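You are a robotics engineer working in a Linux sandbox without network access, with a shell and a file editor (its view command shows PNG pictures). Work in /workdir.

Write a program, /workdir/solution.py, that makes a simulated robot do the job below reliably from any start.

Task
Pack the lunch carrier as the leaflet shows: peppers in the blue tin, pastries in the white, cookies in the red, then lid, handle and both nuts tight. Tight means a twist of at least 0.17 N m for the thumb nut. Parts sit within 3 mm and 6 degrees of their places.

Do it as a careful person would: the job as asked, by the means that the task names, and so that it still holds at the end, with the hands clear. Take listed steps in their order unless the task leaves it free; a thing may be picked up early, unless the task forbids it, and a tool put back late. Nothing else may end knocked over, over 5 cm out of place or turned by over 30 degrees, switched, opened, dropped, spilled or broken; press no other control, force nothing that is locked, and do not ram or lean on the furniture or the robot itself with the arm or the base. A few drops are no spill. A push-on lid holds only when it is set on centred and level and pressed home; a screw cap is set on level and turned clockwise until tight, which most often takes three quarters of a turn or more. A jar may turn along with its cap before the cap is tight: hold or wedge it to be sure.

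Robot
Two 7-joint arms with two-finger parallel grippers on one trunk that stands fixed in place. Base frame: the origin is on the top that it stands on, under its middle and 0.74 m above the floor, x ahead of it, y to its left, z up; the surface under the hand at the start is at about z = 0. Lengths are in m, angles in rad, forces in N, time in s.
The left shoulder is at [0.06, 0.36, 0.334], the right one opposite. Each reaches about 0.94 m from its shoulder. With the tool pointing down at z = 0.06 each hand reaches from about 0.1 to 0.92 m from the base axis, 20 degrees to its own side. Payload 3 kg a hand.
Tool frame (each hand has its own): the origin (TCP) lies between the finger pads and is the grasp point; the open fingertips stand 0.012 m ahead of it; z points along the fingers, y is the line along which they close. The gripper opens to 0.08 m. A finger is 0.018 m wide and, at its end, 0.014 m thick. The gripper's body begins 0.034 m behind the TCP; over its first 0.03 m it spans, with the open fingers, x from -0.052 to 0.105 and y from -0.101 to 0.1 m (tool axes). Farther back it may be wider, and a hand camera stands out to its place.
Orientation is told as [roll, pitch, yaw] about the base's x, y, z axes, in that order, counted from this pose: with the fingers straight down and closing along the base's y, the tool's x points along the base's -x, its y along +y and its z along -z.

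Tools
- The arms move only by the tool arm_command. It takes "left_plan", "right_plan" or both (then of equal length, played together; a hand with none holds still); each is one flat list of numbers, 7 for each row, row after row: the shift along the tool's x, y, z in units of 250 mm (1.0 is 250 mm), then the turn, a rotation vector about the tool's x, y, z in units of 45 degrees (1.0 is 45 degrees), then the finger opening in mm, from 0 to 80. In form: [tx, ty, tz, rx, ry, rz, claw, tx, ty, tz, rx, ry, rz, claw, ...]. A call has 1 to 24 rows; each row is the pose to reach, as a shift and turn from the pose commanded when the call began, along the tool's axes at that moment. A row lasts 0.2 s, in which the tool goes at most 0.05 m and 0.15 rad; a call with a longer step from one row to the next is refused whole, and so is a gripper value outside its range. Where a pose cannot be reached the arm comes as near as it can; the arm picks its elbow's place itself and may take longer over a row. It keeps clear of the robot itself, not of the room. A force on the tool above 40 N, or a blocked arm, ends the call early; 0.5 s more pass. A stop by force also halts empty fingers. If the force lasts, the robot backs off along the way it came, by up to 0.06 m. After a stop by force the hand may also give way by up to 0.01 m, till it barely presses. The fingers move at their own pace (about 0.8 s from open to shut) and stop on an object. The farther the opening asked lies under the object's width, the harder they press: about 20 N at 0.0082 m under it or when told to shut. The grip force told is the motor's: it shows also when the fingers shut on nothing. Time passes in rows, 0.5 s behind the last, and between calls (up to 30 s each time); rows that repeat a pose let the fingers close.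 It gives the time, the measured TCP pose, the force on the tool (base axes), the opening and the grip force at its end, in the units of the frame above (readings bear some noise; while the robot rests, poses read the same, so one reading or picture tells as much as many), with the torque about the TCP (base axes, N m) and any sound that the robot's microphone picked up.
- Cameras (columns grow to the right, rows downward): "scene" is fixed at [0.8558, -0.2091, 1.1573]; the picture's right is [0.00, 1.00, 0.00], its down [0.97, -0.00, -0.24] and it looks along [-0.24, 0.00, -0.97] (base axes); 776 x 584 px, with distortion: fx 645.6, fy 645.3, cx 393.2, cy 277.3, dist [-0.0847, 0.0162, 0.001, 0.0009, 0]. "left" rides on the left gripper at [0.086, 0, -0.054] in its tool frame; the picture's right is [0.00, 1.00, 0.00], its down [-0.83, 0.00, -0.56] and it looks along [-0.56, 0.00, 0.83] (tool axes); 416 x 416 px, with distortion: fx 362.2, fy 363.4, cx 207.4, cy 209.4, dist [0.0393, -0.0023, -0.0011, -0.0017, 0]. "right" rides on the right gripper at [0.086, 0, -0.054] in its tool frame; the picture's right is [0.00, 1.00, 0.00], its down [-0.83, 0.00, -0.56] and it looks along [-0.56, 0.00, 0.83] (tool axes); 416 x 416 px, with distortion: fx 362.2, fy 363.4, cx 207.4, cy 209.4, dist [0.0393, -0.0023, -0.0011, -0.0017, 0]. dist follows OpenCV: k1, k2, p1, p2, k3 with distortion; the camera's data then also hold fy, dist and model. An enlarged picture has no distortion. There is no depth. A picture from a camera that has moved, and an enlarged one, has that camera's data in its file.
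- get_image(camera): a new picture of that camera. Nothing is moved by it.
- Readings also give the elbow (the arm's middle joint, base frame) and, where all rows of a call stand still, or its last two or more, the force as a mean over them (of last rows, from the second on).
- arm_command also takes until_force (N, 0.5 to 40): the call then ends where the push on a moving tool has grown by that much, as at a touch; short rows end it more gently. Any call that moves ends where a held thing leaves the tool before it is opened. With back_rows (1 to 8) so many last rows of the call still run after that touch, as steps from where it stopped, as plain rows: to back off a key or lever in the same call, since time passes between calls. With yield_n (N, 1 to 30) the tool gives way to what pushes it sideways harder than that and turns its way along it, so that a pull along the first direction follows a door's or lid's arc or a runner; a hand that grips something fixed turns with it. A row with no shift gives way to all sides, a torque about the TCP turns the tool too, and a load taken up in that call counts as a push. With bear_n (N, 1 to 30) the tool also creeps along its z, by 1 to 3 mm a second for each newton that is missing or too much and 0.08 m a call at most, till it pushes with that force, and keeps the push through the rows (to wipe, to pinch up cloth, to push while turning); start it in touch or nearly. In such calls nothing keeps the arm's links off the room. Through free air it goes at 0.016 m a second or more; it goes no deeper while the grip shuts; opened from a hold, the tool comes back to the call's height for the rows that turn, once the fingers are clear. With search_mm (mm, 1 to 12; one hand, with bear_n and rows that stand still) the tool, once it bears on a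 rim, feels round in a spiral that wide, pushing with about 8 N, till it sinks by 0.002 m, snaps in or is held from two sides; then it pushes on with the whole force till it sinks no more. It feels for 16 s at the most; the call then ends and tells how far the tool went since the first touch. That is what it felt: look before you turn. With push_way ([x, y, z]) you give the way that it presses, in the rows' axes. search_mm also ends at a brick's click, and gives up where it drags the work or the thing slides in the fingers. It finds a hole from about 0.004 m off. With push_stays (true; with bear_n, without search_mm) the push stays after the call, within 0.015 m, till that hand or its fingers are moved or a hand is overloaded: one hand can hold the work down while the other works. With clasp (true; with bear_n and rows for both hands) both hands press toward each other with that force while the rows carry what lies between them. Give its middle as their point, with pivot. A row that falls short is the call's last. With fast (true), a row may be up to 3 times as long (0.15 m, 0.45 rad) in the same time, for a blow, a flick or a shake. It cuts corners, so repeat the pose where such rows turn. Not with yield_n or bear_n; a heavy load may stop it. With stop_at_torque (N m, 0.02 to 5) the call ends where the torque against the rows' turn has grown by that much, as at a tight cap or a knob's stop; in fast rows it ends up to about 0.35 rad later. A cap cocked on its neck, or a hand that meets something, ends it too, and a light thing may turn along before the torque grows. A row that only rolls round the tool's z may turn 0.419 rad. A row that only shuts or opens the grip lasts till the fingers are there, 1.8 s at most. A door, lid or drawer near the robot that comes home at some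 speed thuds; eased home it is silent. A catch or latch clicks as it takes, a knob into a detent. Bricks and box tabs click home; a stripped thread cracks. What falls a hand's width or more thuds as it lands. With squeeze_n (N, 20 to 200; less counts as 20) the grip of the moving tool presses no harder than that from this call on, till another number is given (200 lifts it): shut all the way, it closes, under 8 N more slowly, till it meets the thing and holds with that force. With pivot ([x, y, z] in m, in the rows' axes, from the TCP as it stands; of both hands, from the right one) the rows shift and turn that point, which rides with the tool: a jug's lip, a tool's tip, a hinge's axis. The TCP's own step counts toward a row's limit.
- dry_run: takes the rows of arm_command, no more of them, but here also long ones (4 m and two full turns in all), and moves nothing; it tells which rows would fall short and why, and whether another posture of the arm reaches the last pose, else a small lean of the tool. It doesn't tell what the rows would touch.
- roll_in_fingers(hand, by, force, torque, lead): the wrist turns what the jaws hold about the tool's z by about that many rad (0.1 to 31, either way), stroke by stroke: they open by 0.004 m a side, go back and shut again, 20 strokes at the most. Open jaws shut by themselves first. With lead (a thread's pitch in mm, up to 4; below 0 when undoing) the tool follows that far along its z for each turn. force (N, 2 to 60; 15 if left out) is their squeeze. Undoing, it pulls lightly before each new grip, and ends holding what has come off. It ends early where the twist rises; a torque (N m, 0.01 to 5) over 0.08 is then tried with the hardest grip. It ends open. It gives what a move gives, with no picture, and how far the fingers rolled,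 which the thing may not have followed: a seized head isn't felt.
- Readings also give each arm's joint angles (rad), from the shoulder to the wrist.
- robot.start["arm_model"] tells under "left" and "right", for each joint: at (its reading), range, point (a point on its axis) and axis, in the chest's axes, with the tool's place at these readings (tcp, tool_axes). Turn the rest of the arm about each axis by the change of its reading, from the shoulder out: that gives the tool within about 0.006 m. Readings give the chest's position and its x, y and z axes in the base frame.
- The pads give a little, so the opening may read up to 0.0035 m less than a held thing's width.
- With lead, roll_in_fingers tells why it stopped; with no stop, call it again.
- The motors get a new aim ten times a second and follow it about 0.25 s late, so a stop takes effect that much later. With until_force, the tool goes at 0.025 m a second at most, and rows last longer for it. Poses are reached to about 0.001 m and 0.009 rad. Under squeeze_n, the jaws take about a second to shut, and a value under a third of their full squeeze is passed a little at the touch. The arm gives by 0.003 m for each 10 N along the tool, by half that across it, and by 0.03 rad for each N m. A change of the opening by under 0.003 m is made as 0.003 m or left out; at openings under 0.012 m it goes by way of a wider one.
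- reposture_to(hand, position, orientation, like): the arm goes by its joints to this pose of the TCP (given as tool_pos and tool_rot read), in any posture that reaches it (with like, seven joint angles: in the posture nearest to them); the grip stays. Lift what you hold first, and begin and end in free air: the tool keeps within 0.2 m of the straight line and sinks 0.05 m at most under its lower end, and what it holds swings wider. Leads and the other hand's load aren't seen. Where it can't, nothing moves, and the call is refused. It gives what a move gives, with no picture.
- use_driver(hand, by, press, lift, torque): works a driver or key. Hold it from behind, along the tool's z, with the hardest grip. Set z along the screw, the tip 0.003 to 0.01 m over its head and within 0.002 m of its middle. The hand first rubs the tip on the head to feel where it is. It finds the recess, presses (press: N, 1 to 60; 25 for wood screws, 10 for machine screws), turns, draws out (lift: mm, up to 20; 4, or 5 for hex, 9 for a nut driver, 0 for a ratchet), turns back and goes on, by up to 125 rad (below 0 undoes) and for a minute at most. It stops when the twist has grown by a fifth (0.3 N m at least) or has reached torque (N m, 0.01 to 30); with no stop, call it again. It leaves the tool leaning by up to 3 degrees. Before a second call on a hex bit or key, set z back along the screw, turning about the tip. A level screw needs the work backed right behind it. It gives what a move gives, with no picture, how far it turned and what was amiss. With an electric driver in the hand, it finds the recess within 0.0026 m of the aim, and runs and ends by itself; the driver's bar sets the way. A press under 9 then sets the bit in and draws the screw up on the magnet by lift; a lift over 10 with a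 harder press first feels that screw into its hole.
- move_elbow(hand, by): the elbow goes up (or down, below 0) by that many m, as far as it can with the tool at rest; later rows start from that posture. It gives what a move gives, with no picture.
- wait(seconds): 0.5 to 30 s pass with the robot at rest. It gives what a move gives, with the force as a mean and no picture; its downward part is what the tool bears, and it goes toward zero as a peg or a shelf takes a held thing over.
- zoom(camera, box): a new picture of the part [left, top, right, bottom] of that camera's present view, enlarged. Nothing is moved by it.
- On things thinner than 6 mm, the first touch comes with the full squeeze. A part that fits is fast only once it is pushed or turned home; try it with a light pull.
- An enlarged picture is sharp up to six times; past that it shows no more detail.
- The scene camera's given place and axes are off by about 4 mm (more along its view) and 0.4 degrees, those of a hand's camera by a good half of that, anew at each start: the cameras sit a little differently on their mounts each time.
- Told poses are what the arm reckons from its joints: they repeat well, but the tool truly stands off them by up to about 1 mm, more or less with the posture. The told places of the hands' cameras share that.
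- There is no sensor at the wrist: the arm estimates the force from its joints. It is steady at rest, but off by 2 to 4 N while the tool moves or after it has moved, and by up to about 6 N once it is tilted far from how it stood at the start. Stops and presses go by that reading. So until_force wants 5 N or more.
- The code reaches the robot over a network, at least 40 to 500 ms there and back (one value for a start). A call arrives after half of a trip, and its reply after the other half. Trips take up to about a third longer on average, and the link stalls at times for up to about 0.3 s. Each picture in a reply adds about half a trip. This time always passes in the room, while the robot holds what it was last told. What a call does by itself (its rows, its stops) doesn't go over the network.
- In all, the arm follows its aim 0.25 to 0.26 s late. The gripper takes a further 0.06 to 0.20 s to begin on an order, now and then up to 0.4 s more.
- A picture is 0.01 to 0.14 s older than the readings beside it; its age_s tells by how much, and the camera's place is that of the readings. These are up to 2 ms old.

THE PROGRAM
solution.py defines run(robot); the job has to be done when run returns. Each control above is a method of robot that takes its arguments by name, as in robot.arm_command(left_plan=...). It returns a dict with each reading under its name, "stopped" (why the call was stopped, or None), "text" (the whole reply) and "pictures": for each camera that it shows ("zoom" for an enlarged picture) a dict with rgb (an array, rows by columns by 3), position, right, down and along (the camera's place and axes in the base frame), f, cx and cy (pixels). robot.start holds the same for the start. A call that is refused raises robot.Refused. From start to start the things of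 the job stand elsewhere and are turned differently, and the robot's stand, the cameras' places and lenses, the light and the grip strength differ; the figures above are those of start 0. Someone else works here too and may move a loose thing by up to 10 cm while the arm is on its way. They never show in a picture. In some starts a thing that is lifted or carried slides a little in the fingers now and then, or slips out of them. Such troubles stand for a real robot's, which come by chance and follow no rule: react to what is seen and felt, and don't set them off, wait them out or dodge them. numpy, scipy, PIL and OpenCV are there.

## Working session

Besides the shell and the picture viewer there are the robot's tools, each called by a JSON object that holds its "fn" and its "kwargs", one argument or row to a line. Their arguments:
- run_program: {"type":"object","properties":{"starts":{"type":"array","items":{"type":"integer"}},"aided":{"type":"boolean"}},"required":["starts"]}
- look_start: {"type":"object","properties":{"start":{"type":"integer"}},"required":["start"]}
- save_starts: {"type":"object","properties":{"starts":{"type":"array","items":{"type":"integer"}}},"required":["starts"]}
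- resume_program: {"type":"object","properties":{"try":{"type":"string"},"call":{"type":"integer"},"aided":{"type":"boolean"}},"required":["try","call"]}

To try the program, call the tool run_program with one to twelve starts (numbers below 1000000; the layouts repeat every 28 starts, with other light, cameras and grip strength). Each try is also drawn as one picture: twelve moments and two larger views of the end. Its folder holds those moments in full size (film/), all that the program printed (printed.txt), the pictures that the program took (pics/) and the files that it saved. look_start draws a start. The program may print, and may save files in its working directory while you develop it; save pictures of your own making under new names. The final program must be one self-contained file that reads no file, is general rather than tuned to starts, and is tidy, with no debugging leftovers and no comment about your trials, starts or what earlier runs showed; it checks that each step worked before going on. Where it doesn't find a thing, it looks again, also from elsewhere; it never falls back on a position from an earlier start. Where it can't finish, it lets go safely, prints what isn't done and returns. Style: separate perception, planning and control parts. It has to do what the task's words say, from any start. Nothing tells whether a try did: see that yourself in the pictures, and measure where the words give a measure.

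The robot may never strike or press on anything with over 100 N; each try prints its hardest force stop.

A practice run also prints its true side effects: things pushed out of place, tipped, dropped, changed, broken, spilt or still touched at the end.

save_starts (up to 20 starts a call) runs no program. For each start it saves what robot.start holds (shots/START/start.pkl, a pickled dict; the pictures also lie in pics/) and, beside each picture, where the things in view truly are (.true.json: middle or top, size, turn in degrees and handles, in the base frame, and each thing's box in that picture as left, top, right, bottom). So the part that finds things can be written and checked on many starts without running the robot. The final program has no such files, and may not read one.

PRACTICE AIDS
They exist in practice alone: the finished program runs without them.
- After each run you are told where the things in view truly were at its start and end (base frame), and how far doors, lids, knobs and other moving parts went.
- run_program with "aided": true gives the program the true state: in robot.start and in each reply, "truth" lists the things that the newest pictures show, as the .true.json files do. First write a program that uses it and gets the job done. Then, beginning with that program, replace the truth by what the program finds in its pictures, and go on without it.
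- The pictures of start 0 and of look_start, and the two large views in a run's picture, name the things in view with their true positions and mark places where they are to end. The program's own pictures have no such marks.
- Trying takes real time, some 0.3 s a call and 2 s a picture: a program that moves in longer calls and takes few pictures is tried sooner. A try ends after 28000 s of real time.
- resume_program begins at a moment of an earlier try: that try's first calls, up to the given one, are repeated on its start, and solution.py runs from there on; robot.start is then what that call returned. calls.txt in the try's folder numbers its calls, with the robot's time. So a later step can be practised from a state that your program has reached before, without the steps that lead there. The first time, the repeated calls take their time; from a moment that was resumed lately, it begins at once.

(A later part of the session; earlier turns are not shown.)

```bash
cd /workdir && cat src/c_find.py
```

```text
# ======================================================================================================
# Perception: finding the parts on the table
# ======================================================================================================

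PAINTS = {  # ranges of hue, in degrees, and of saturation
    'blue': (195, 265, 0.2, 1), 'red': (-20, 17, 0.4, 1), 'green': (50, 110, 0.35, 1), 'baked': (17, 52, 0.48, 1),
    'brass': (26, 65, 0.33, 1), 'wood': (5, 40, 0.3, 1), 'paper': (-30, 70, 0, 0.33),
    'teal': (55, 225, 0, 0.36), 'pale': (-90, 270, 0, 0.33), 'steel': (-90, 270, 0, 0.38),
}
PAINT_SHARE = {'green': 0.45, 'brass': 0.4, 'teal': 0.45}  # a filling, glare or things on top hide much of these
SHADED = 0.7  # the least that a colour match counts for close under the hand, whose shadow changes the colours
CELL = 2 * MM
STRAY = 0.13  # how far round a spot a fallen part is looked for
CLEAR = 0.68  # the quality of a fit that leaves no doubt
OVERHEAD = View({'rgb': np.zeros((700, 700, 3), np.uint8), 'position': 5 * Z, 'right': Y, 'down': X, 'along': -Z,
                 'f': 5000, 'cx': 350, 'cy': 350})


def has_paint(colours, paint):
    low, high, dull, vivid = PAINTS[paint]
    hue, saturation, _ = cv2.split(cv2.cvtColor(colours.astype(np.float32) / 255, cv2.COLOR_RGB2HSV))
    return ((hue - low) % 360 <= high - low) & (dull <= saturation) & (saturation <= vivid)


def paint_match(body, views, scenery=()):
    """From 0 to 1, whether the body's main piece shows in its colour, and some of each smaller one does too."""
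    blinds = blinds_of([body], -0.35 * MM) + blinds_of([other for other in scenery if other is not body])
    match = 1.0
    for number, solid in enumerate(body.shape.solids):
        if not solid.paint:
            continue
        points, hits = body.pose(solid.skin[::len(solid.skin) // 90 + 1]), []
        for view in views:
            if number:
                seen = points[view.sees(points)]
            else:
                inset = points + 0.07 * (body.pose(solid.middle) - points)
                seen = inset[view.sees(inset + unit(view.camera.p - inset) * (0.1 * solid.radius + MM), blinds)]
            if len(seen):
                hits += list(has_paint(sample(view.rgb, view.project(seen)[None]), solid.paint)[0])
        share = np.mean(hits) if hits else 0.5
        match *= 0.65 + 0.35 * min(1, share / 0.08) if number else min(1, share / PAINT_SHARE.get(solid.paint, 0.7))
    return match


def edge_support(body, views, reach=3 * MM):
    """The share of the body's contour that has an edge near it."""
    strengths = [np.zeros(1)]
    for view in views:
        points, normals = contours(view, body)
        if len(points):
            span = max(2.0, reach * view.scale(body.centre))
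            offsets, peaks = edge_peaks(view, view.project(points), normals, span)
            strengths.append((peaks * np.exp(-0.5 * (offsets / span) ** 2)).max(1))
    return np.concatenate(strengths).mean()


def lug_support(tin, views, scenery=()):
    """The share of the contour of a tin's lugs that lies on an edge. Only they tell how the tin is turned."""
    strengths = [np.zeros(10)]
    for view in views:
        points, normals = contours(view, tin, blinds_of(scenery))
        on_lug = tin.shape.solids[0].distance(tin.pose.inverse()(points)) > 2 * MM
        if on_lug.any():
            span = max(1.2, 0.6 * MM * view.scale(tin.centre))
            offsets, peaks = edge_peaks(view, view.project(points[on_lug]), normals[on_lug], 2.5 * span)
            strengths.append((peaks * np.exp(-0.5 * (offsets / span) ** 2)).max(1))
    return np.concatenate(strengths).mean()


def turned_right(body, views, scenery=()):
    return body.kind not in TIN_HEIGHT or lug_support(body, views, scenery) > 0.25


def shows(body, views, scenery=(), least_paint=0.0):
    """Whether a fitted body is really there, by its edges and its colours."""
    return body.quality * max(least_paint, paint_match(body, views, scenery)) > PRESENT


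def edge_field(tones):
    """Each pixel's edge, as its strength and twice the angle of its normal."""
    slope = (cv2.Sobel(tones, -1, 0, 1) + 1j * cv2.Sobel(tones, -1, 1, 0)) / 4 / (tones[..., :1] + 50)
    square = (slope ** 2).sum(2)
    return square / (np.abs(square) + 0.11 ** 2)


def edge_phases(normals):
    return (normals[:, 1] + 1j * normals[:, 0]) ** 2


class Chart:
    """What some views show in level planes, on one grid."""

    def __init__(self, views):
        self.views = views
        seen = np.vstack([view.on_plane(view.size * [(0, 0), (0, 1), (1, 0), (1, 1)], 0)[:, :2] for view in views])
        low, high = np.maximum(seen.min(0), REACH_LOW), np.minimum(seen.max(0), REACH_HIGH)
        self.grid = np.stack(np.mgrid[low[0]:high[0]:CELL, low[1]:high[1]:CELL], -1)
        self.layers = {}

    def layer(self, z):
        """Each cell's edge, and its colour in each view."""
        z = round(z / (4 * MM)) * 4 * MM
        if z not in self.layers:
            points = np.c_[self.grid.reshape(-1, 2), np.full(self.grid[..., 0].size, z)]
            edges, count, colours = 0j, 0.0, []
            for view in self.views:
                pixels = view.project(points).reshape(self.grid.shape)
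                free = sample(view.free_area, pixels) > 0
                edges, count = edges + free * edge_field(sample(view.tones, pixels)), count + free
                colours.append((sample(view.rgb, pixels), free))
            self.layers[z] = (edges / np.maximum(count, 1.3)).astype(np.complex64), colours
        return self.layers[z]

    def response(self, body):
        """How well the outline of a body that stands at the origin matches, for each shift of it."""
        points, normals = contours(OVERHEAD, body)
        height = np.median(points[:, 2])
        level = np.abs(points[:, 2] - height) < 18 * MM
        phases = edge_phases(normals[level])
        weights = 1 / np.maximum((np.abs(phases[:, None] - phases) < 0.8).mean(1), 0.15)  # rare directions tell most
        cells = np.round(points[level, :2] / CELL).astype(int)
        half = np.abs(cells).max()
        kernel = np.zeros((2 * half + 1,) * 2, np.complex64)
        np.add.at(kernel, tuple((cells + half).T), phases * weights / weights.sum())
        edges = self.layer(height)[0]
        return sum(cv2.filter2D(part(edges), -1, part(kernel), borderType=cv2.BORDER_CONSTANT) for part in (np.real, np.imag))

    def painted(self, body):
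        """The cells round which the body's main colour shows."""
        solid = body.shape.solids[0]
        colours = self.layer(np.median(contours(OVERHEAD, body)[0][:, 2]))[1]
        shown = np.any([has_paint(colour, solid.paint) & free for colour, free in colours], axis=0)
        return cv2.blur(shown.astype(np.float32), (int(1.5 * min(solid.radius, 0.06) / CELL),) * 2) > 0.12

    def spots(self, sketches, count, known=()):
        """The best places at which one of the sketches matches, each with the sketches' order of merit there."""
        responses = np.array([self.response(sketch) for sketch in sketches])
        best = responses.max(0)
        peaks = np.argwhere((best == cv2.dilate(best, np.ones((15, 15)))) & (best > 0.1) & self.painted(sketches[0]))
        spots = [(np.r_[self.grid[peak], 0], np.argsort(-responses[(slice(None), *peak)]))
                 for peak in sorted(map(tuple, peaks), key=lambda peak: -best[peak])]
        middle = sketches[0].centre
        free = (spot for spot in spots if all(body.distance(middle + spot[0])[0] > 0 for body in known))
        return list(itertools.islice(free, count))


def rest_height(body, mats):
    """How far the body must rise to rest on the table and the mats."""
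    points = np.vstack([body.skin, body.pose(circle(body.shape.foot, 0))])
    ground = np.zeros(len(points))
    for mat in mats:
        ground[mat.distance(np.c_[points[:, :2], np.full(len(points), MAT_TOP / 2 * MM)]) < 0] = MAT_TOP * MM
    return (ground - points[:, 2]).max()


def mat_edge(body, mats):
    """The direction of a mat's edge that the body may have tipped over; None if there is no such edge."""
    for mat in mats:
        local = mat.pose.inverse()(body.centre)
        beyond = np.abs(local[:2]) - mat.shape.solids[0].points.max(0)[:2]
        if 0 < beyond.max() < body.shape.radius:
            return np.cross(Z, mat.pose.R[:, beyond.argmax()] * np.sign(local[beyond.argmax()]))
    return None


def at_rest(body, mats):
    """The body as it would lie at its place: upright things stand flat, or tip over a mat's edge."""
    def dropped(rotation):
        trial = body.at(Pose(body.centre - rotation @ body.shape.centre, rotation))
        return trial.at(trial.pose.raised(rest_height(trial, mats)))

    if body.fallen:
        level = unit(np.cross(Z, body.pose.R[:, 2]))
        return dropped(turn(level, FALLEN_TILT.get(body.kind, np.pi / 2) - body.pose.tilt) @ body.pose.R)
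    upright, edge = shortest_turn(body.pose.R[:, 2], Z) @ body.pose.R, mat_edge(body, mats)
    leans = [np.eye(3)] if edge is None else [turn(edge, angle) for angle in np.arange(0, 40, 1.5) * DEG]
    return min((dropped(lean @ upright) for lean in leans), key=lambda trial: trial.centre[2])


def refit(body, views, mats, scenery=(), reach=6 * MM, least_paint=0.0):
    """The body, fitted to the views as a thing that lies on the table or, with `mats` None, as high and as tilted
    as it is. Its quality covers edges and colours."""
    for span in (reach, 2.5 * MM):
        body = body.at(body.pose) if mats is None else at_rest(body, mats)
        flat = body.pose.tilt < 0.5 * DEG and mat_edge(body, mats or ()) is None
        sway = 0.02 if flat else min(8, 3 * MM / body.shape.radius / DEG)
        fit([body], views, [belief((20, 20, 0.05 + sway / 6), (sway, sway, 20))], span, scenery)
    body.quality *= max(least_paint, paint_match(body, views, scenery))
    return body


def attitudes(kind):
    """The ways in which a part may lie on the table."""
    def spun(first, last, step, tipped=np.eye(3)):
        return [turn(Z, yaw * DEG) @ tipped for yaw in np.arange(first, last, step)]

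    if kind in FIXTURES:
        return spun(-14, 15, 2)
    if kind == 'pepper':
        return spun(0, 1, 1) + spun(0, 360, 30, turn(Y, FALLEN_TILT[kind]))
    if kind == 'nut':
        return spun(0, 1, 1) + spun(0, 180, 20, turn(Y, FALLEN_TILT[kind]))
    if kind == 'handle':
        return spun(0, 180, 5) + spun(0, 360, 5, turn(X, FALLEN_TILT[kind]))
    return spun(0, 180, 7.5) if kind == 'frame' else spun(0, 1, 1)


def seeing(views, body):
    return [view for view in views if view.sees(body.skin[::25]).mean() > (0.1 if body.kind in FIXTURES else 0.5)]


def likeness(body, views):
    return edge_support(body, views) * paint_match(body, views)


def doubted(body, views):
    """A nut seldom lies on its side, and all its rings then match any one straight edge. Its outline has to bear it out."""
    if body.kind == 'nut' and body.fallen:
        bare = Body(body.kind, body.pose, shape=replace(body.shape, edges=[]))
        body.quality *= 0.75 * min(1, edge_support(bare, views, MM) / 0.7) ** 2
    return body


def settle(guess, views, mats):
    """Fit a guess; then, with its middle known, try the other ways in which it may lie there."""
    body = refit(guess, views, mats)
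    if body.kind in TIN_HEIGHT:
        rivals = [body.at(body.pose.spun(angle)) for angle in np.arange(0, 180, 2) * DEG]
        return refit(max(rivals, key=lambda rival: lug_support(rival, views)), views, mats, reach=2.5 * MM)
    rivals = [body.at(Pose(body.centre - rotation @ body.shape.centre, rotation)) for rotation in attitudes(body.kind)]
    rivals = sorted(rivals, key=lambda rival: -likeness(rival, views))[:3] if len(rivals) > 1 else []
    fitted = [body] + [refit(rival, views, mats) for rival in rivals]
    return max((doubted(body, views) for body in fitted), key=lambda body: body.quality)


def candidates(chart, kind, count, mats, known):
    """Fitted guesses of where things of a kind lie."""
    sketches = [Body(kind, Pose(-rotation @ SHAPES[kind].centre, rotation)) for rotation in attitudes(kind)]
    raised = MAT_TOP / 2 * MM if mats else 0
    sketches = [sketch.at(sketch.pose.raised(rest_height(sketch, []) + raised)) for sketch in sketches]
    oblong = kind in (*FIXTURES, 'handle')  # these match at many places along any straight edge
    shortlist = []
    for shift, order in chart.spots(sketches, 40 if oblong else 3 * count + 3, known):
        guesses = [sketches[k].at(sketches[k].pose.shifted(shift)) for k in order[:2 if oblong else None]]
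        views = seeing(chart.views, guesses[0])
        if views and paint_match(guesses[0], views) > 0.25:
            for guess in guesses:
                guess.quality = likeness(guess, views)
            shortlist.append((sorted(guesses, key=lambda guess: -guess.quality), views))
    shortlist.sort(key=lambda entry: -entry[0][0].quality)
    return [max((refit(guess, views, mats) for guess in guesses), key=lambda body: body.quality) if oblong
            else settle(guesses[0], views, mats) for guesses, views in shortlist[:count + 3]]


def overlap(a, b):
    return min(a.distance(b.centre)[0], b.distance(a.centre)[0]) < 0 or np.linalg.norm(a.centre - b.centre) < 20 * MM


def find(views, wanted, mats=(), known=(), phantoms=()):
    """Bodies for the wanted kinds, each given with its count. Where guesses compete, the better one wins."""
    chart, found = Chart(views), []
    guesses = [(body, count) for kind, count in wanted.items() if count
               for body in candidates(chart, kind, count, mats, known)]
    for body, count in sorted(guesses, key=lambda guess: -guess[0].quality):
        rivals = (*known, *found, *(other for other in phantoms if other.kind == body.kind))
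        free = not any(overlap(body, other) for other in rivals)
        if free and body.quality > PRESENT and sum(other.kind == body.kind for other in found) < count:
            found.append(body)
    return found


def find_leaflet(views, mats):
    """The leaflet, or None. Its foot is a straight edge that no mat accounts for; slid along that, its ends are found."""
    def merit(guess):
        clear = all(mat.distance(guess.skin).min() > 8 * MM for mat in mats)
        return clear and likeness(guess, views)

    sketches = [Body('leaflet', Pose(R=rotation)) for rotation in attitudes('leaflet')]
    guesses = [Body('leaflet', sketches[order[0]].pose.shifted(shift)) for shift, order in Chart(views).spots(sketches, 80)]
    if not any(map(merit, guesses)):
        return None
    foot = refit(max(guesses, key=merit), views, ())
    slid = [foot.at(foot.pose @ Pose(Y * shift)) for shift in np.arange(-0.3, 0.3, 4 * MM)]
    found = refit(max(slid, key=merit), views, ())
    return found if found.quality > PRESENT else None


def find_again(views, part, whole):
    """The pose of a part of the carrier, wherever the whole of it has been moved to; None if it is not seen."""
    sketches = [Pose(Z * part.pose.p[2], rotation) for rotation in attitudes('frame')]
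    guesses = []
    for shift, _ in Chart(views).spots([part.at(sketches[0])], 5):
        placed = [whole.at(sketch.shifted(shift)) for sketch in sketches]
        showing = seeing(views, part.at(placed[0].pose))
        if showing and paint_match(part.at(placed[0].pose), showing) > 0.25:
            guess = max(placed, key=lambda body: edge_support(body, showing))
            for reach in (6 * MM, 2.5 * MM):
                fit([guess], showing, [RESTING], reach)
            guesses.append((guess.quality * paint_match(part.at(guess.pose), showing), guess.pose))
    quality, pose = max(guesses, key=lambda entry: entry[0], default=(0, None))
    return pose if quality > PRESENT else None


def slants(kind):
    """Rotations that come near to any way in which a part may come to rest after a fall, but for a round part's spin."""
    if kind == 'handle':
        angles = itertools.product(np.arange(0, 180, 7.5), (0, -12, 12), (0, -30, 30, -62, 62, -94, 94))
        return Rotation.from_euler('ZYX', list(angles), degrees=True).as_matrix()
    step = 9 * MM / min(SHAPES[kind].radius, TIN_OUTSIDE * MM)
    tilts = np.arange(0, (40 if kind == 'lid' else 95) * DEG + step / 2, step)
    return [turn(Z, yaw) @ turn(Y, tilt) for tilt in tilts
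            for yaw in np.linspace(0, 2 * np.pi, int(2 * np.pi * abs(np.sin(tilt)) / step) + 1, endpoint=False)]


def lodgings(views, kind, spot, others):
    """The points near a spot at which a part may rest on the table or on other things, and where its colour shows."""
    shape, step = SHAPES[kind], np.clip(SHAPES[kind].radius / 4, 4 * MM, 8 * MM)
    span = np.arange(-STRAY, STRAY, step)
    points = corners((spot[0] + span) / MM, (spot[1] + span) / MM, np.arange(6, 200, step / MM))
    size = min(shape.radius, 40 * MM)
    low, high = (Terrain(others, margin).under(points) for margin in (2 * MM, size))
    points = points[(low + 4 * MM < points[:, 2]) & (points[:, 2] < high + 1.5 * size)]
    for other in others:
        points = points[np.linalg.norm(points - other.centre, axis=1) > 20 * MM * (other.kind == kind)]
    colours, sights = np.zeros((2, len(points)))
    for view in views:
        painted = has_paint(view.rgb, shape.solids[0].paint).astype(np.float32)
        painted = cv2.blur(painted, (int(size * view.scale(spot)),) * 2)
        seen = view.sees(points, blinds_of(others, -3 * MM))
        colours += seen * np.concatenate([sample(painted, part[None])[0] for part in
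                                          np.array_split(view.project(points), len(points) // 30000 + 1)])
        sights += seen
    return points[colours > (0.2 if kind == 'handle' else 0.45) * np.maximum(sights, 1)]


def rough_matches(views, kind, centres):
    """Guesses of a part with its middle at one of some points, at the slants where its outline matches best."""
    shape, middle, guesses = SHAPES[kind], np.median(centres, axis=0), []
    if kind in TIN_HEIGHT:
        shape = replace(shape, solids=shape.solids[:1], edges=shape.edges[:1], round=True)
    fields = [edge_field(view.tones) * view.free_area for view in views]
    fields = [cv2.GaussianBlur(np.dstack([field.real, field.imag]), (0, 0), min(shape.radius / 8, 3 * MM) * view.scale(middle))
              for field, view in zip(fields, views)]
    for rotation in slants(kind):
        sketch, scores = Body(kind, Pose(middle - rotation @ shape.centre, rotation), shape=shape), 0.0
        for view, field in zip(views, fields):
            points, normals = (part[::len(part) // 50 + 1] for part in contours(view, sketch, whole=True))
            pixels = view.project((points + (centres - middle)[:, None]).reshape(-1, 3)).reshape(len(centres), -1, 2)
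            scores += (sample(field, pixels) @ (1, 1j) / edge_phases(normals)).real.mean(1)
        guesses += [(scores[k], sketch.at(sketch.pose.shifted(centres[k] - middle))) for k in np.argsort(-scores)[:3]]
    kept = []
    for _, guess in sorted(guesses, key=lambda entry: -entry[0]):
        if len(kept) < 24 and sum(np.linalg.norm(guess.centre - body.centre) < shape.radius for body in kept) < 12:
            kept.append(guess)
    return kept


def find_astray(views, kind, spot, others):
    """A part that has come to rest near a spot, at any slant and on anything; None if there is none."""
    centres, found = lodgings(views, kind, spot, others), []
    for body in rough_matches(views, kind, centres[::len(centres) // 6000 + 1]) if len(centres) else ():
        for reach in (7 * MM, 2.5 * MM):
            fit([body], views, [LOOSE], reach, others)
        shown, whole = (sum(len(contours(view, body, blinds_of(others), whole)[0]) for view in views) for whole in (False, True))
        body.quality *= paint_match(body, views, others) * min(1, shown / whole / 0.6)
        if body.pose.tilt < 105 * DEG and not any(overlap(body, other) for other in others if other.kind == kind):
            found.append(body)
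    best = max(found, key=lambda body: body.quality * (1 - 0.1 * body.pose.tilt), default=None)
    if best and kind in TIN_HEIGHT:
        spins = [Body(kind, best.pose.spun(angle)) for angle in np.arange(0, 180, 2) * DEG]
        best = refit(max(spins, key=lambda tin: lug_support(tin, views, others)), views, None, others, 2.5 * MM)
    return best if best and best.quality > CERTAIN else None


class Table:
    """What is known of the things on the table. The carrier is its frame, followed by what has been packed."""

    def __init__(self):
        self.fixtures, self.loose, self.carrier = [], [], []
        self.phantoms = []  # parts that were thought to be seen, but weren't there at a closer look

    @property
    def mats(self):
        return [body for body in self.fixtures if body.kind in MATS]

    @property
    def frame(self):
        return self.carrier[0]

    @property
    def top(self):
        """The topmost tin of the carrier, or its bare frame."""
        return [body for body in self.carrier if body is self.frame or body.kind in TIN_HEIGHT][-1]

    def bodies(self, but=None):
        return [body for body in self.fixtures + self.loose + self.carrier if body is not but]

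    def whole(self, part, but=None):
        """The carrier without its food, as one body with the pose of one of its parts."""
        return united(part, *(body for body in self.carrier if body.kind not in FOODS and body not in (part, but)))

    def lodges(self, body):
        """Whether a loose part rests on other things, and not just on the table."""
        resting = at_rest(body, self.mats)
        propped = body.centre[2] > resting.centre[2] + 8 * MM or body.pose.gap(resting.pose)[1] > 14 * DEG
        return propped or np.linalg.norm((body.centre - self.frame.centre)[:2]) < TIN_OUTSIDE * MM

    def lacks(self, kind):
        return sum(body.kind == kind for body in self.loose + self.carrier) < PARTS[kind]

    def follow(self, part, pose):
        """Slide and turn the carrier on the table, so that one of its parts comes to the pose."""
        rotation = turn(Z, wrap(pose.yaw - part.pose.yaw, np.pi))
        change = Pose((pose.p - rotation @ part.pose.p) * (1, 1, 0), rotation)
        for body in self.carrier:
            body.pose = change @ body.pose

    def locate_fixtures(self, views):
        """Find the mats and the leaflet, unless they are known. Returns whether all of them are."""
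        if len(self.fixtures) < len(FIXTURES):
            self.fixtures = find(views, dict.fromkeys(MATS, 1))
            self.fixtures += filter(None, [find_leaflet(views, self.mats)])
        return len(self.fixtures) == len(FIXTURES)

    def locate_carrier(self, views):
        """Find the carrier. Returns whether it was found."""
        top = self.top if self.carrier else Body('frame', Pose())
        pose = find_again(views, top, self.whole(top))
        if pose and self.carrier:
            self.follow(top, pose)
        elif pose:
            self.carrier = [top.at(pose.levelled(0))]
        return bool(pose)

    def locate_part(self, views, kind, spot, but=None):
        """A part near a spot, other than the known ones: flat on the table, unless it clearly matches better at a slant."""
        others = self.bodies(but)
        lying = next(iter(find(views, {kind: 1}, self.mats, [body for body in others if body not in self.mats])), None)
        if lying and lying.quality > CLEAR:
            return lying
        astray = find_astray(views, kind, spot, others)
        return astray if astray and (not lying or astray.quality > 1.2 * lying.quality and self.lodges(astray)) else lying

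    def locate_parts(self, views):
        """Find the parts that lie on the table. Returns whether all parts are accounted for."""
        lodged = [body for body in self.loose if self.lodges(body)]
        wanted = {kind: count - sum(body.kind == kind for body in self.carrier + lodged) for kind, count in PARTS.items()}
        known = self.carrier + lodged + [body for body in self.fixtures if body.kind == 'leaflet']
        self.loose = lodged + find(views, wanted, self.mats, known, self.phantoms)
        return len(self.loose) - len(lodged) == sum(wanted.values())
```

```bash
cd /workdir && cat src/d_plan.py
```

```text
# ======================================================================================================
# Planning: routes and viewpoints
# ======================================================================================================

ROW_SHIFT, ROW_TURN, ROW_ROLL = 0.045, 0.135, 0.4  # the most that a row may do
HEADROOM = 15 * MM
SECOND_CHOICE = 8.0  # the charge, comparable to seconds, for using the arm that is less well placed
HIDDEN = 12.0  # that for a viewpoint with something in its line of sight


def attitude(heading, lean=0.0):
    """Tool axes for a hand whose camera faces along the heading; a positive lean swings the camera up."""
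    return turn(Z, heading) @ turn(Y, lean) @ DOWN


def heading_of(tool):
    return Pose(R=tool.R @ DOWN).yaw


def eye_pose(target, distance, heading, slant):
    """The tool pose from which the camera looks at the target, by `slant` off the vertical."""
    axes = attitude(heading, CAMERA_TILT - slant)
    return Pose(target - distance * axes @ CAMERA.R[:, 2] - axes @ CAMERA_AT, axes)


def duration(start, goal):
    """About how many seconds an arm takes from one posture to another."""
    return 0.2 * max(np.linalg.norm(goal.tool.p - start.tool.p) / ROW_SHIFT, abs(goal.joints[6] - start.joints[6]) / ROW_TURN)


def straight(start, *goals, pace=1.0):
    """Rows along straight lines through the goals."""
    route = []
    for goal in goals:
        distance, angle = start.gap(goal)
        count = int(max(distance / ROW_SHIFT, angle / ROW_TURN) / pace) + 1
        route += [start.toward(goal, (k + 1) / count) for k in range(count)]
        start = goal
    return route


def sweep(start, goal, swing, count):
    """Poses from the start to the goal, with the heading swung by the given angle on the way."""
    unswung = goal.turned(turn(Z, -swing))
    return [start.toward(unswung, share).turned(turn(Z, swing * share)) for share in np.linspace(0, 1, count + 1)]


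def transit(arm, goal, terrain):
    """Rows that take an arm from its last aim to the goal: over the terrain and no higher, and within easy reach."""
    start, swing = arm.aim, arm.swing(goal)
    distance, angle = start.gap(goal.turned(turn(Z, -swing)))
    poses = sweep(start, goal, swing, int(max(distance / 0.02, (angle + abs(swing)) / 0.12)) + 1)
    poses[1:-1] = [arm.posture(pose).eased for pose in poses[1:-1]]
    needed = np.array([pose.p[2] + max(0, HEADROOM - terrain.gap(arm.hull(pose))) for pose in poses])
    needed = np.maximum(needed, np.maximum(np.r_[needed[1:], 0], np.r_[0, needed[:-1]]) - 5 * MM)
    apart = np.abs(np.arange(len(poses))[:, None] - np.arange(len(poses)))
    needed = (needed - apart * 0.025).max(1)
    heights = np.minimum(np.maximum.accumulate(needed), np.maximum.accumulate(needed[::-1])[::-1])
    raised = [Pose((*pose.p[:2], height), pose.R) for pose, height in zip(poses, heights)]
    raised[1:-1] = [arm.posture(pose).eased for pose in raised[1:-1]]
    route, fine = [start], straight(start, *raised, goal, pace=0.2)
    for pose, following in zip(fine, fine[1:]):
        distance, angle = route[-1].gap(following)
        if distance > ROW_SHIFT or angle > ROW_TURN:
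            route.append(pose)
    return route[1:] + [goal]


def viewpoints(arms, bodies, target, distance, slant, headings, offsets=(0,)):
    """Poses that look at a target from some offsets of one of the headings (in degrees), and the arm to take them.

    The easiest series is chosen, and begins at its nearer end. The first arm is preferred.
    """
    terrain, options = Terrain(bodies, 15 * MM), []
    for arm, heading in itertools.product(arms, headings):
        postures = [arm.posture(eye_pose(target, distance, (heading + offset) * DEG, slant * DEG)) for offset in offsets]
        cost = SECOND_CHOICE * arms.index(arm)
        for posture in postures:
            sight = np.linspace(target, posture.tool(CAMERA_AT), 20)[6:]
            cost += posture.strain + terrain.cost(arm.hull(posture.tool)) + HIDDEN * (terrain.gap(sight) < -20 * MM)
        for series in (postures, postures[::-1]):
            way = sum(map(duration, [arm.posture(arm.tool)] + series, series))
            options.append((cost + way, arm, [posture.tool for posture in series]))
    return min(options, key=lambda option: option[0])[1:]


# ======================================================================================================
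# Planning: the places on the carrier, and grips
# ======================================================================================================

SEATS = {'blue tin': 4.3, 'white tin': 54.2, 'red tin': 92.2, 'lid': 122.0, 'handle': 148.0, 'nut': 151.8}
THREAD_START, PITCH = 158.0, 1.0
QUADRANTS = [(22.7, 22.7), (-22.7, -22.7), (-22.7, 22.7), (22.7, -22.7)]
FILLINGS = {  # each tin's food, and the places in it
    'blue tin': ('pepper', QUADRANTS),
    'white tin': ('pastry', [(27.7, 0), (-27.7, 0)]),
    'red tin': ('cookie', QUADRANTS),
}
HEADINGS = np.arange(0, 360, 15) * DEG
FOOD_YAWS = np.array([0, -10, 10, -20, 20, -30, 30]) * DEG
NUT_YAWS = np.array([0, 180, -25, 25, 155, 205]) * DEG
STROKE = 110 * DEG  # how far the fingers can turn a nut beside the handle


@dataclass(eq=False)
class Place:
    """Where a part belongs, in millimetres over the frame or over the topmost tin, and its possible yaws there."""
    kind: str
    spot: tuple
    yaws: tuple
    on_tin: bool = False

    def base(self, table):
        return table.top if self.on_tin else table.frame

    def poses(self, table):
        return [self.base(table).pose @ Pose(np.array(self.spot) * MM, turn(Z, yaw)) for yaw in self.yaws]

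    def height(self, table):
        return self.poses(table)[0].p[2]

    def entry(self, table):
        """The height of the part's base at which it meets the rods, or the lid its tin."""
        if self.kind == 'lid':
            return self.height(table) + TIN_FOOT * MM
        return (ROD_TOP - TIN_HEIGHT.get(self.kind, LUG_BOTTOM) + LUG_BOTTOM) * MM

    def taken(self, table):
        return any(body.kind == self.kind and self.error(table, body)[0] < 15 * MM for body in table.carrier)

    def nearest(self, table, pose):
        return min(self.poses(table), key=lambda target: target.gap(pose)[1])

    def error(self, table, body):
        """How far a body is from this place, and by what angle."""
        target = self.nearest(table, body.pose)
        angle = body.pose.tilt if body.shape.round else target.gap(body.pose)[1]
        return np.linalg.norm(target(body.shape.centre) - body.centre), angle


def leaflet_order():
    """All places, in the order in which the leaflet fills them, and grouped by the kind of part.

    A food's x points to the middle of its tin. A nut's place is where it stops on its rod before it is turned.
    """
    both_ways, groups = (0, np.pi), []
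    for tin, (food, spots) in FILLINGS.items():
        groups.append([Place(tin, (0, 0, SEATS[tin]), both_ways)])
        groups.append([Place(food, (x, y, TIN_FLOOR), bearing((-x, -y)) + FOOD_YAWS, on_tin=True) for x, y in spots])
    groups.append([Place('lid', (0, 0, SEATS['lid'] - SEATS['red tin']), HEADINGS, on_tin=True)])
    groups.append([Place('handle', (0, 0, SEATS['handle']), both_ways)])
    return groups + [[Place('nut', (side * ROD_X, 0, THREAD_START), NUT_YAWS) for side in SIDES]]


@dataclass
class Hold:
    """How a part is held, in millimetres and degrees."""
    width: float
    claw: float  # the opening to ask for; food is soft or brittle, and is barely squeezed
    height: float  # of the TCP over the part's base
    inset: float = 0.0  # of the TCP toward the tin's middle, so that the fingertips clear its wall
    lean: float = 0.0  # of the hand toward the tin's middle, so that it clears the rods


HOLDS = {
    'pepper': Hold(39, 35, 33, 6.2, 13), 'pastry': Hold(50, 47, 21, 7, 6), 'cookie': Hold(40, 36, 16.5, 6, 6),
    'nut': Hold(24.6, 0, 15.5), 'lid': Hold(25.4, 0, 28.5), 'handle': Hold(15.5, 0, 36.2),
    **{name: Hold(8, 0, height - 5) for name, height in TIN_HEIGHT.items()},
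}
FOOD_DROP = 24 * MM  # the most that food may fall into its place, where the fingers can't follow it down


@dataclass
class Grip:
    """The tool's pose in a part's frame, the part's width there, and how much less this grip is liked."""
    pose: Pose
    width: float
    cost: float = 0.0
    play: float = 13 * MM

    @property
    def wide(self):
        """The opening on the way to the part."""
        return min(self.width + self.play, 80 * MM)

    @property
    def slack(self):
        """The opening that just lets go of the part."""
        return self.width + 2.7 * MM


def usual_grips(kind):
    """The grips by which a part is put into the carrier; for round parts, those at one heading."""
    hold = HOLDS[kind]
    point, width = Z * hold.height * MM, hold.width * MM
    if kind in TIN_HEIGHT:
        wall = (TIN_INSIDE + TIN_OUTSIDE) / 2 * MM * Y
        return [Grip(Pose(point + side * wall + Z * abs(lean) / 16 * MM, attitude(heading, lean * DEG)), width, abs(lean) / 3)
                for lean in (0, -16, 16, -30, 30) for side in SIDES for heading in (0, np.pi)]
    if kind == 'handle':
        return [Grip(Pose(point, turn(X, roll * DEG) @ attitude(heading)), width, abs(roll) / 8)
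                for roll in (0, -12, 12, -24, 24) for heading in (0, np.pi)]
    if kind in FOODS:
        point, lean = point + X * hold.inset * MM, hold.lean * DEG
        return [Grip(Pose(point, attitude(heading, sign * lean)), width, flipped + cramped, play * MM)
                for heading, sign, flipped in ((0, 1, 0), (np.pi, -1, 2)) for play, cramped in ((13, 0), (4, 9))]
    return [Grip(Pose(point, DOWN), width)]


def righting_grips(body, offsets=((0, 0), (3, 3), (6, 7))):
    """Grips that close along the level axis about which a fallen part must turn to stand.

    The offsets move the grip toward the part's top and away from the table.
    """
    height, width = (24, 72) if body.kind == 'handle' else (HOLDS[body.kind].height * 0.73, HOLDS[body.kind].width)
    up = body.pose.R.T @ Z
    away = turn(Z, np.sign(up[1]) * np.pi / 2 if body.kind == 'handle' else bearing(up))
    leans = np.arange(0, body.pose.tilt + 2 * DEG, 4 * DEG)
    return [Grip(Pose(away @ (raised, 0, height + along) * MM, away @ turn(Y, lean) @ turn(Z, flip) @ DOWN),
                 width * MM, raised / 4)
            for lean, flip, (along, raised) in itertools.product(leans, (0, np.pi), offsets)]


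def cramped_grips(body):
    """Slanted, shallow and narrow variants of the plain grips, good enough to move a part out of a tight corner."""
    if body.fallen:
        plain = sorted(righting_grips(body, [(2, 3.5)]), key=lambda grip: (body.pose.R @ grip.pose.R)[2, 2])[:2]
    elif body.kind in TIN_HEIGHT:
        plain = [Grip(Pose(R=turn(Z, angle * DEG)) @ grip.pose, grip.width, abs(angle) / 30)
                 for grip in usual_grips(body.kind)[:4] for angle in (0, -45, 45)]
    else:
        hold = HOLDS[body.kind]
        plain = [Grip(Pose(Z * hold.height * MM, attitude(heading)), hold.width * MM)
                 for heading in (0, np.pi)[:1 if body.shape.round else 2]]
    variants = itertools.product(plain, (0, -16, 16, -32, 32), (0, -4, 4), (0, 3, 5.8), (13, 5))
    return [Grip(grip.pose @ Pose(np.array([aside, 0, -back]) * MM, turn(Y, lean * DEG)), grip.width,
                 grip.cost + abs(lean) / 16 + abs(aside) / 4 + back + (13 - play) / 4, play * MM)
            for grip, lean, aside, back, play in variants]


class Room:
    """Judges how much room the hand has among some bodies when it comes straight down."""
    MARGINS, COSTS, CLEARANCE = (7 * MM, 4 * MM, 2 * MM), (0.0, 1.5, 5.0), 1.2 * MM

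    def __init__(self, bodies):
        self.terrains = [Terrain(bodies, margin) for margin in self.MARGINS]
        self.rough = Terrain(bodies, 12 * MM)

    def cost(self, points):
        """Nothing for ample room, more for less, and infinity where the points don't fit."""
        fits = (cost for cost, terrain in zip(self.COSTS, self.terrains) if terrain.gap(points) > self.CLEARANCE)
        return next(fits, np.inf)

    def effort(self, arm, posture, swings=()):
        """The charge for the arm's links and joints as it comes down to a posture, and swings the hand there."""
        passed = [posture.tool.raised(0.09), *(posture.tool.spun(swing) for swing in swings)]
        return self.rough.cost(posture.skin) + max(posture.strain, *(arm.posture(tool).strain for tool in passed))

    def rise(self, points):
        """How far the points must rise to fit."""
        return max(0.0, self.CLEARANCE - self.terrains[-1].gap(points))


@dataclass
class Transfer:
    """One way to move a part: with which arm and grip, from where, and to where."""
    arm: object
    grip: Grip
    origin: Pose
    target: Pose

    @property
    def pick(self):
        return self.origin @ self.grip.pose

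    @property
    def release(self):
        return self.target @ self.grip.pose


def transfers(arms, body, grips, targets, others, tried=(), drop=0.0, swings=()):
    """The ways to bring a body to a target, or to at most `drop` over it, that leave room for the hand. Best first.

    At the target, the hand must be able to turn by the swings, and should not hide the part from the other hand's camera.
    Ways like those that have been tried are liked less.
    """
    room, own = Room(others), Room([body])
    origins = [body.pose.spun(angle) for angle in HEADINGS] if body.shape.round and not body.fallen else [body.pose]

    def worn(arm, tool):
        return 4.0 * sum(way.arm is arm and all(np.less(tool.gap(pose), (15 * MM, 25 * DEG)))
                         for way in tried for pose in (way.pick, way.release))

    def picks(arm, grip):
        now = arm.posture(arm.tool)
        for origin in origins:
            tool = origin @ grip.pose
            hand = tool(hand_skin(grip.wide))
            cost = SECOND_CHOICE * arms.index(arm) + grip.cost + room.cost(hand) + own.cost(hand)
            if cost < np.inf:
                posture = arm.posture(tool)
                yield cost + worn(arm, tool) + room.effort(arm, posture) + duration(now, posture), origin, posture

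    def releases(arm, grip):
        for number, target in enumerate(targets):
            tool = target @ grip.pose
            hand = tool(hand_skin(grip.slack if drop else grip.wide))
            rise = room.rise(hand)
            if rise <= drop:
                posture = arm.posture(tool.raised(rise))
                cost = room.cost(hand + Z * (rise + 1e-4)) + rise / (4 * MM) + (0.4 * number if drop else 0)
                hiding = max(0.0, arm.sign * (target.p - tool.p)[1] - 20 * MM) / (4 * MM)
                yield cost + hiding + worn(arm, tool) + room.effort(arm, posture, swings), target, posture

    def possible(options):
        return [option for option in options if option[0] < np.inf]

    starts = [(arm, grip, possible(picks(arm, grip))) for arm in arms for grip in grips]
    starts = sorted((start for start in starts if start[2]), key=lambda start: min(option[0] for option in start[2]))
    whole = ((arm, grip, firsts, possible(releases(arm, grip))) for arm, grip, firsts in starts)
    ways = [(first + second + duration(start, end), Transfer(arm, grip, origin, target))
            for arm, grip, firsts, seconds in itertools.islice((entry for entry in whole if entry[3]), 24)
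            for (first, origin, start), (second, target, end) in itertools.product(firsts, seconds)]
    return [way for _, way in sorted(ways, key=lambda entry: entry[0])]


def handiest(arms, body, poses, others):
    """Of some poses in which a fallen part might be laid down, those from which it can best be stood up."""
    room = Room(others)
    grips = [grip for grip in righting_grips(body)
             if (poses[0] @ grip.pose)(hand_skin(grip.wide))[:, 2].min() > (MAT_TOP + 2) * MM]
    grips = sorted(grips, key=lambda grip: grip.pose.R[2, 2])[:10]

    def cost(arm, pose, grip):
        tool = pose @ grip.pose
        hand = grip.cost + room.cost(tool(hand_skin(grip.wide)))
        return hand + room.effort(arm, arm.posture(tool)) if hand < np.inf else hand

    costs = np.array([min(cost(arm, pose, grip) for arm in arms for grip in grips) for pose in poses])
    return [pose for pose, cost in zip(poses, costs) if cost < costs.min() + 3]


def release_pose(arm, target, carrier):
    """The tool pose at which to let go of food: as deep as the opened fingers fit, if need be a little off the wall."""
    terrain, options = Terrain(carrier, 1.5 * MM), []
    for inward in (0, 0.6 * MM, 1.2 * MM):
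        tool = arm.bringing(target @ Pose(X * inward))
        rise = max(0, -terrain.gap(tool(hand_skin(arm.transfer.grip.slack)))) + Room.CLEARANCE
        options.append((rise + 4 * inward, tool.raised(rise)))
    return min(options, key=lambda option: option[0])[1]


def free_poses(table, body):
    """Poses in which a part may be put down on a mat, upright or fallen as it is now, with nothing near it.

    The spots are preferred that are roomy, far from tall things, and near the part.
    """
    radius = body.shape.radius + 5 * MM
    spots = np.vstack([mat.pose(corners(*(np.linspace(-reach, reach, 7) for reach in
                                          (mat.shape.solids[0].points.max(0)[:2] - radius) / MM), (MAT_TOP,)))
                       for mat in table.mats])
    skins = np.vstack([other.skin[::5] for other in table.bodies(but=body) if other not in table.mats])
    room, off_tall, off_body = (np.linalg.norm(spots[:, None, :2] - points[:, :2], axis=2).min(1)
                                for points in (skins, skins[skins[:, 2] > 0.1], body.centre[None]))
    merit = np.minimum(room, radius + 60 * MM) + 0.3 * np.minimum(off_tall, 0.18) - 0.12 * np.abs(off_body - 0.1)
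    spots = [spots[k] for k in np.argsort(-merit) if room[k] > radius + 15 * MM][:6]
    return [at_rest(body.at(Pose(spot, turn(Z, yaw) @ body.pose.R)), table.mats).pose
            for spot in spots for yaw in HEADINGS[::2]]


def return_pose(arm, table):
    """Where to put an arm's load down again: where it came from, unless a free spot is much easier for the hand."""
    room, part = Room(table.bodies()), arm.load.at(arm.transfer.origin)

    def cost(target):
        tool = arm.bringing(target)
        hand = room.cost(tool(hand_skin(arm.transfer.grip.wide)) + Z * 2 * MM)
        return hand + room.effort(arm, arm.posture(tool)) + (0 if target is part.pose else SECOND_CHOICE)

    return min(([] if table.lodges(part) else [part.pose]) + free_poses(table, part), key=cost)
```

```bash
cd /workdir && cat src/b_fit.py; cat dev/ed.py; cat dev/mocks.sh
```

```text
# ======================================================================================================
# Perception: pictures, and the fitting of known shapes to their edges
# ======================================================================================================

class View:
    """One picture with its camera. `blinds` are placed solids that may hide what is looked for."""

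    def __init__(self, picture, mount=None, blinds=()):
        self.rgb = np.asarray(picture['rgb'])
        axes = np.c_[picture['right'], picture['down'], picture['along']]
        self.told = Pose(picture['position'], Rotation.from_matrix(axes).as_matrix())
        self.mount = mount or Pose()
        self.focal = np.array([picture['f'], picture.get('fy', picture['f'])], float)
        self.middle = np.array([picture['cx'], picture['cy']], float)
        self.lens = np.array(picture.get('dist', np.zeros(5)), float)
        self.size = np.array(self.rgb.shape[1::-1])
        self.blinds = list(blinds)
        self.slip = np.zeros(3)
        red, green, blue = cv2.split(cv2.GaussianBlur(self.rgb.astype(np.float32), (0, 0), 0.8))
        self.tones = cv2.merge([(red + green + blue) / 3, 1.6 * (red - green), 1.6 * ((red + green) / 2 - blue)])

    @property
    def camera(self):
        return (self.told @ self.mount).shifted(self.slip)

    def project(self, points):
        local = self.camera.inverse()(np.atleast_2d(points))
        x, y = np.clip(local[:, :2] / np.maximum(local[:, 2:], 1e-3), -2, 2).T
        k1, k2, p1, p2, _ = self.lens
        r2 = x * x + y * y
        grow = 1 + k1 * r2 + k2 * r2 * r2
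        bent = np.c_[x * grow + 2 * p1 * x * y + p2 * (r2 + 2 * x * x),
                     y * grow + p1 * (r2 + 2 * y * y) + 2 * p2 * x * y]
        return bent * self.focal + self.middle

    def rays(self, pixels):
        matrix = np.array([[self.focal[0], 0, self.middle[0]], [0, self.focal[1], self.middle[1]], [0, 0, 1]])
        flat = cv2.undistortPoints(np.array(pixels, float).reshape(-1, 1, 2), matrix, self.lens)[:, 0]
        return unit(np.c_[flat, np.ones(len(flat))] @ self.camera.R.T)

    def on_plane(self, pixels, z):
        rays, eye = self.rays(pixels), self.camera.p
        return eye + rays * (z - eye[2]) / np.minimum(rays[:, 2:], -1e-3)

    def scale(self, point):
        """Pixels per metre at a point."""
        return self.focal[0] / max((point - self.camera.p) @ self.camera.R[:, 2], 0.02)

    @cached_property
    def free_area(self):
        """A mask of the picture without its border and its blinds."""
        mask = np.pad(np.ones(self.size[::-1] - 6, np.uint8), 3)
        for solid, pose, _ in self.blinds:
            if self.camera.inverse()(pose(solid.points))[:, 2].min() > 0.01:
                hull = cv2.convexHull(self.project(pose(solid.points)).astype(np.int32))
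                cv2.fillConvexPoly(mask, hull, 0)
        return cv2.erode(mask, np.ones((9, 9)))

    def inside(self, pixels, border=3):
        return ((pixels > border) & (pixels < self.size - 1 - border)).all(1)

    def sees(self, points, blinds=()):
        """Which points lie in the picture and are not hidden."""
        points = np.atleast_2d(points)
        return self.inside(self.project(points)) & unhidden(points, self.camera.p, [*self.blinds, *blinds])


def unhidden(points, eye, blinds):
    seen = np.ones(len(points), bool)
    for solid, pose, margin in blinds:
        back = pose.inverse()
        seen &= ~solid.hides(back(points), back(eye), margin)
    return seen


def sample(image, pixels):
    pixels = np.asarray(pixels, np.float32)
    return cv2.remap(image, pixels[..., 0], pixels[..., 1], cv2.INTER_LINEAR, borderMode=cv2.BORDER_REPLICATE)


def blinds_of(bodies, margin=0.7 * MM):
    return [(solid, body.pose, margin) for body in bodies for solid in body.shape.solids]


def outline(view, points):
    """Evenly spaced points on the outline of a convex piece, with the outline's direction."""
    pixels = view.project(points)
    order = cv2.convexHull(pixels.astype(np.float32), returnPoints=False)[:, 0]
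    order = np.append(order, order[0])
    run = np.r_[0, np.cumsum(np.linalg.norm(np.diff(pixels[order], axis=0), axis=1))]
    count = int(np.clip(run[-1] / 4, 12, 110))
    stations = (np.arange(count) + 0.5) * run[-1] / count
    leg = np.clip(np.searchsorted(run, stations) - 1, 0, len(order) - 2)
    share = ((stations - run[leg]) / np.maximum(run[leg + 1] - run[leg], 1e-9))[:, None]
    start, end = points[order[leg]], points[order[leg + 1]]
    return start + share * (end - start), unit(end - start)


def contours(view, body, blinds=(), whole=False):
    """The visible contour points of a body and their normals in the picture; with `whole`, all that face the camera."""
    solids = body.shape.solids
    curves = [outline(view, body.pose(solid.points)) for solid in solids if solid.drawn]
    curves += [(body.pose(points), tangents @ body.pose.R.T) for points, tangents in body.shape.edges]
    points, tangents = (np.vstack(part) for part in zip(*curves))
    lifted, own = points + unit(view.camera.p - points) * 2.5 * MM, blinds_of([body], -0.35 * MM)
    seen = unhidden(lifted, view.camera.p, own) if whole else view.sees(lifted, [*own, *blinds])
    points, tangents = points[seen], tangents[seen]
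    run = unit(view.project(points + tangents * 1e-4) - view.project(points))
    return points, np.c_[run[:, 1], -run[:, 0]]


def edge_peaks(view, pixels, normals, reach):
    """Along each normal, the offsets and strengths (0 to 1) of the clearest edges within reach."""
    step = max(1.0, reach / 16)
    offsets = np.arange(-reach - 2 * step, reach + 2.01 * step, step)
    along = np.c_[-normals[:, 1], normals[:, 0]][:, None]
    spots = pixels[:, None] + offsets[None, :, None] * normals[:, None]
    profile = sum(sample(view.tones, spots + side * 1.5 * along) for side in (-1, 0, 1)) / 3
    slope = np.linalg.norm(profile[:, 2:] - profile[:, :-2], axis=2) / (profile[:, 1:-1, 0] + 50)
    before, here, after = slope[:, :-2], slope[:, 1:-1], slope[:, 2:]
    strength = np.where((here >= before) & (here > after), here ** 2 / (here ** 2 + 0.11 ** 2), 0)
    fine = 0.5 * (before - after) / np.minimum(before - 2 * here + after, -1e-9)
    best = np.argsort(-strength * np.exp(-0.5 * (offsets[2:-2] / reach) ** 2), axis=1)[:, :4]
    rows = np.arange(len(pixels))[:, None]
    return offsets[2:-2][best] + step * np.clip(fine[rows, best], -1, 1), strength[rows, best]


def belief(shifts, turns, axes=np.eye(3)):
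    """How firmly a pose is known, from its spreads in millimetres and degrees along and about some axes."""
    spreads = np.broadcast_to(shifts, 3) * MM, np.broadcast_to(turns, 3) * DEG
    return block_diag(*(axes @ np.diag(spread ** -2.0) @ axes.T for spread in spreads))


LOOSE = belief(5, 10)
RESTING = belief((20, 20, 0.02), (0.01, 0.01, 20))  # flat on its support, anywhere
STANDING = belief((2.5, 2.5, 0.02), (0.01, 0.01, 1.5))  # flat on its support, about where it was last seen
MOUNTED, FIXED = belief(2, 0.3), belief(1e-4, 1e-5)
PRESENT, CERTAIN = 0.38, 0.5  # the least quality of a fit that counts: for an expected pose, and for any pose
EDGE_NOISE = 2.0  # pixels; neighbouring samples share their errors, so this is set high


def fit(bodies, views, beliefs, reach=4 * MM, scenery=(), calibrate=False, nudge=()):
    """Move the bodies until their contours lie on the pictures' edges. Returns the merit of the outcome.

    `beliefs` tells for each body how firmly its present pose is known. Each view may slip off its told place a little;
    with `calibrate`, the mount of the camera that took them is fitted too. `nudge` offsets the start of the search.
    Each body's quality is set to the share of its contour that found an edge.
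    """
    starts = [Pose(body.centre, body.pose.R) for body in bodies]
    first_view, first_mount = 6 * len(bodies), 6 * len(bodies) + 3 * len(views)
    slip = (0.4 if calibrate else 1.2) * MM
    prior = block_diag(*beliefs, np.eye(3 * len(views)) / slip ** 2, MOUNTED if calibrate else FIXED)

    def offsets():
        moves = [np.r_[body.centre - start.p, turn_vector(body.pose.R @ start.R.T)] for body, start in zip(bodies, starts)]
        mount = np.r_[views[0].mount.p, turn_vector(views[0].mount.R)] * calibrate
        return np.concatenate(moves + [view.slip for view in views] + [mount])

    def move(change):
        for b, body in enumerate(bodies):
            rotation = turn(change[6 * b + 3:6 * b + 6]) @ body.pose.R
            body.pose = Pose(body.centre + change[6 * b:6 * b + 3] - rotation @ body.shape.centre, rotation)
        for v, view in enumerate(views):
            view.slip = view.slip + change[first_view + 3 * v:first_view + 3 * v + 3]
            if calibrate:
                view.mount = view.mount @ Pose(change[first_mount:first_mount + 3], turn(change[first_mount + 3:]))

    move(np.r_[nudge, np.zeros(len(prior) - len(nudge))] - offsets() * (np.arange(len(prior)) >= first_view))
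    for narrowing in (1.0, 0.5, 0.25, 0.1):
        marks = []
        for (b, body), (v, view) in itertools.product(enumerate(bodies), enumerate(views)):
            others = blinds_of([other for other in (*bodies, *scenery) if other is not body])
            points, normals = contours(view, body, others)
            if len(points) > 5:
                span = max(3.0, reach * narrowing * view.scale(body.centre))
                pixels = view.project(points)
                peaks, strengths = edge_peaks(view, pixels, normals, span)
                targets = (pixels * normals).sum(1)[:, None] + peaks
                marks.append((b, v, body.pose.inverse()(points), normals, targets, strengths, span))
        for tightening in (0.6, 0.45, 0.33):
            normal_matrix, pull, support = prior.copy(), -prior @ offsets(), np.zeros((len(bodies), 2))
            for b, v, local, normals, targets, strengths, span in marks:
                body, view = bodies[b], views[v]
                points, camera = body.pose(local), view.camera
                misses = targets - (view.project(points) * normals).sum(1)[:, None]
                likely = strengths * np.exp(-0.5 * (misses / (span * tightening)) ** 2)
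                miss = (likely * misses).sum(1) / (likely.sum(1) + 1e-9)
                weight = likely.sum(1) / (likely.sum(1) + 0.25) / max(EDGE_NOISE, span * tightening) ** 2
                seen = camera.inverse()(points)
                slope = np.c_[normals, -(normals * seen[:, :2]).sum(1) / seen[:, 2]] * view.focal[0] / seen[:, 2:]
                world = slope @ camera.R.T
                jacobian = np.c_[world, np.cross(points - body.centre, world), -world, -slope, -np.cross(seen, slope)]
                if body.shape.round:
                    jacobian[:, 3:6] -= np.outer(jacobian[:, 3:6] @ body.pose.R[:, 2], body.pose.R[:, 2])
                slots = np.r_[6 * b + np.arange(6), first_view + 3 * v + np.arange(3), first_mount + np.arange(6)]
                normal_matrix[np.ix_(slots, slots)] += jacobian.T @ (jacobian * weight[:, None])
                pull[slots] += jacobian.T @ (weight * miss)
                tolerance = max(1.2, 0.4 * MM * view.scale(body.centre))
                support[b] += (strengths * np.exp(-0.5 * (misses / tolerance) ** 2)).max(1).sum(), len(points)
            move(np.linalg.solve(normal_matrix, pull))
    for body, (found, sought) in zip(bodies, support):
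        body.quality = found / max(sought, 25)
    return sum(body.quality for body in bodies) - 0.003 * offsets() @ prior @ offsets()


def fit_well(bodies, views, beliefs, reach=4 * MM, scenery=(), calibrate=False):
    """Fit from several starts and keep the best outcome, since a contour may lock on to a neighbouring edge."""
    poses, nudges = [body.pose for body in bodies], [()]
    for b, (body, firmness) in enumerate(zip(bodies, beliefs)):
        for block, step in ((np.s_[:3], 4 * MM), (np.s_[3:], 5 * DEG))[:1 if body.shape.round else 2]:
            values, axes = np.linalg.eigh(firmness[block, block])
            nudges += [np.r_[np.zeros(6 * b + (block.start or 0)), side * step * axis]
                       for value, axis in zip(values, axes.T) if value ** -0.5 > 0.39 * step for side in SIDES]

    def merit(nudge):
        for body, pose in zip(bodies, poses):
            body.pose = pose
        return fit(bodies, views, beliefs, reach, scenery, calibrate, nudge)

    merit(max(nudges, key=merit))
A, B, C, D, E, F = [f'/workdir/src/{n}.py' for n in ('a_geometry', 'b_fit', 'c_find', 'd_plan', 'e_control', 'f_job')]
def sub(path, old, new):
    s = open(path).read()
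    assert s.count(old) == 1, (path, old, s.count(old))
    open(path, 'w').write(s.replace(old, new))
def between(path, first, last, new):
    s = open(path).read()
    assert s.count(first) == 1, (path, first, s.count(first))
    a = s.index(first); b = s.index(last, a) if last else len(s)
    open(path, 'w').write(s[:a] + new + s[b:])
#!/bin/bash
# mocks.sh stop starts...
export OMP_NUM_THREADS=1 OPENBLAS_NUM_THREADS=1
stop=$1; shift
printf '%s\n' "$@" | xargs -P 2 -I{} sh -c "timeout 250 python3 /workdir/dev/mock.py {} $stop > /tmp/m{}.txt 2>&1"
for s in "$@"; do echo "-- $s: $(grep -c '] rearrange' /tmp/mock/$s/log.txt) rearr, $(grep -c ' dry ' /tmp/mock/$s/log.txt) dry"; grep -v "is packed" /tmp/m$s.txt | head -12 | cut -c1-200; done
```

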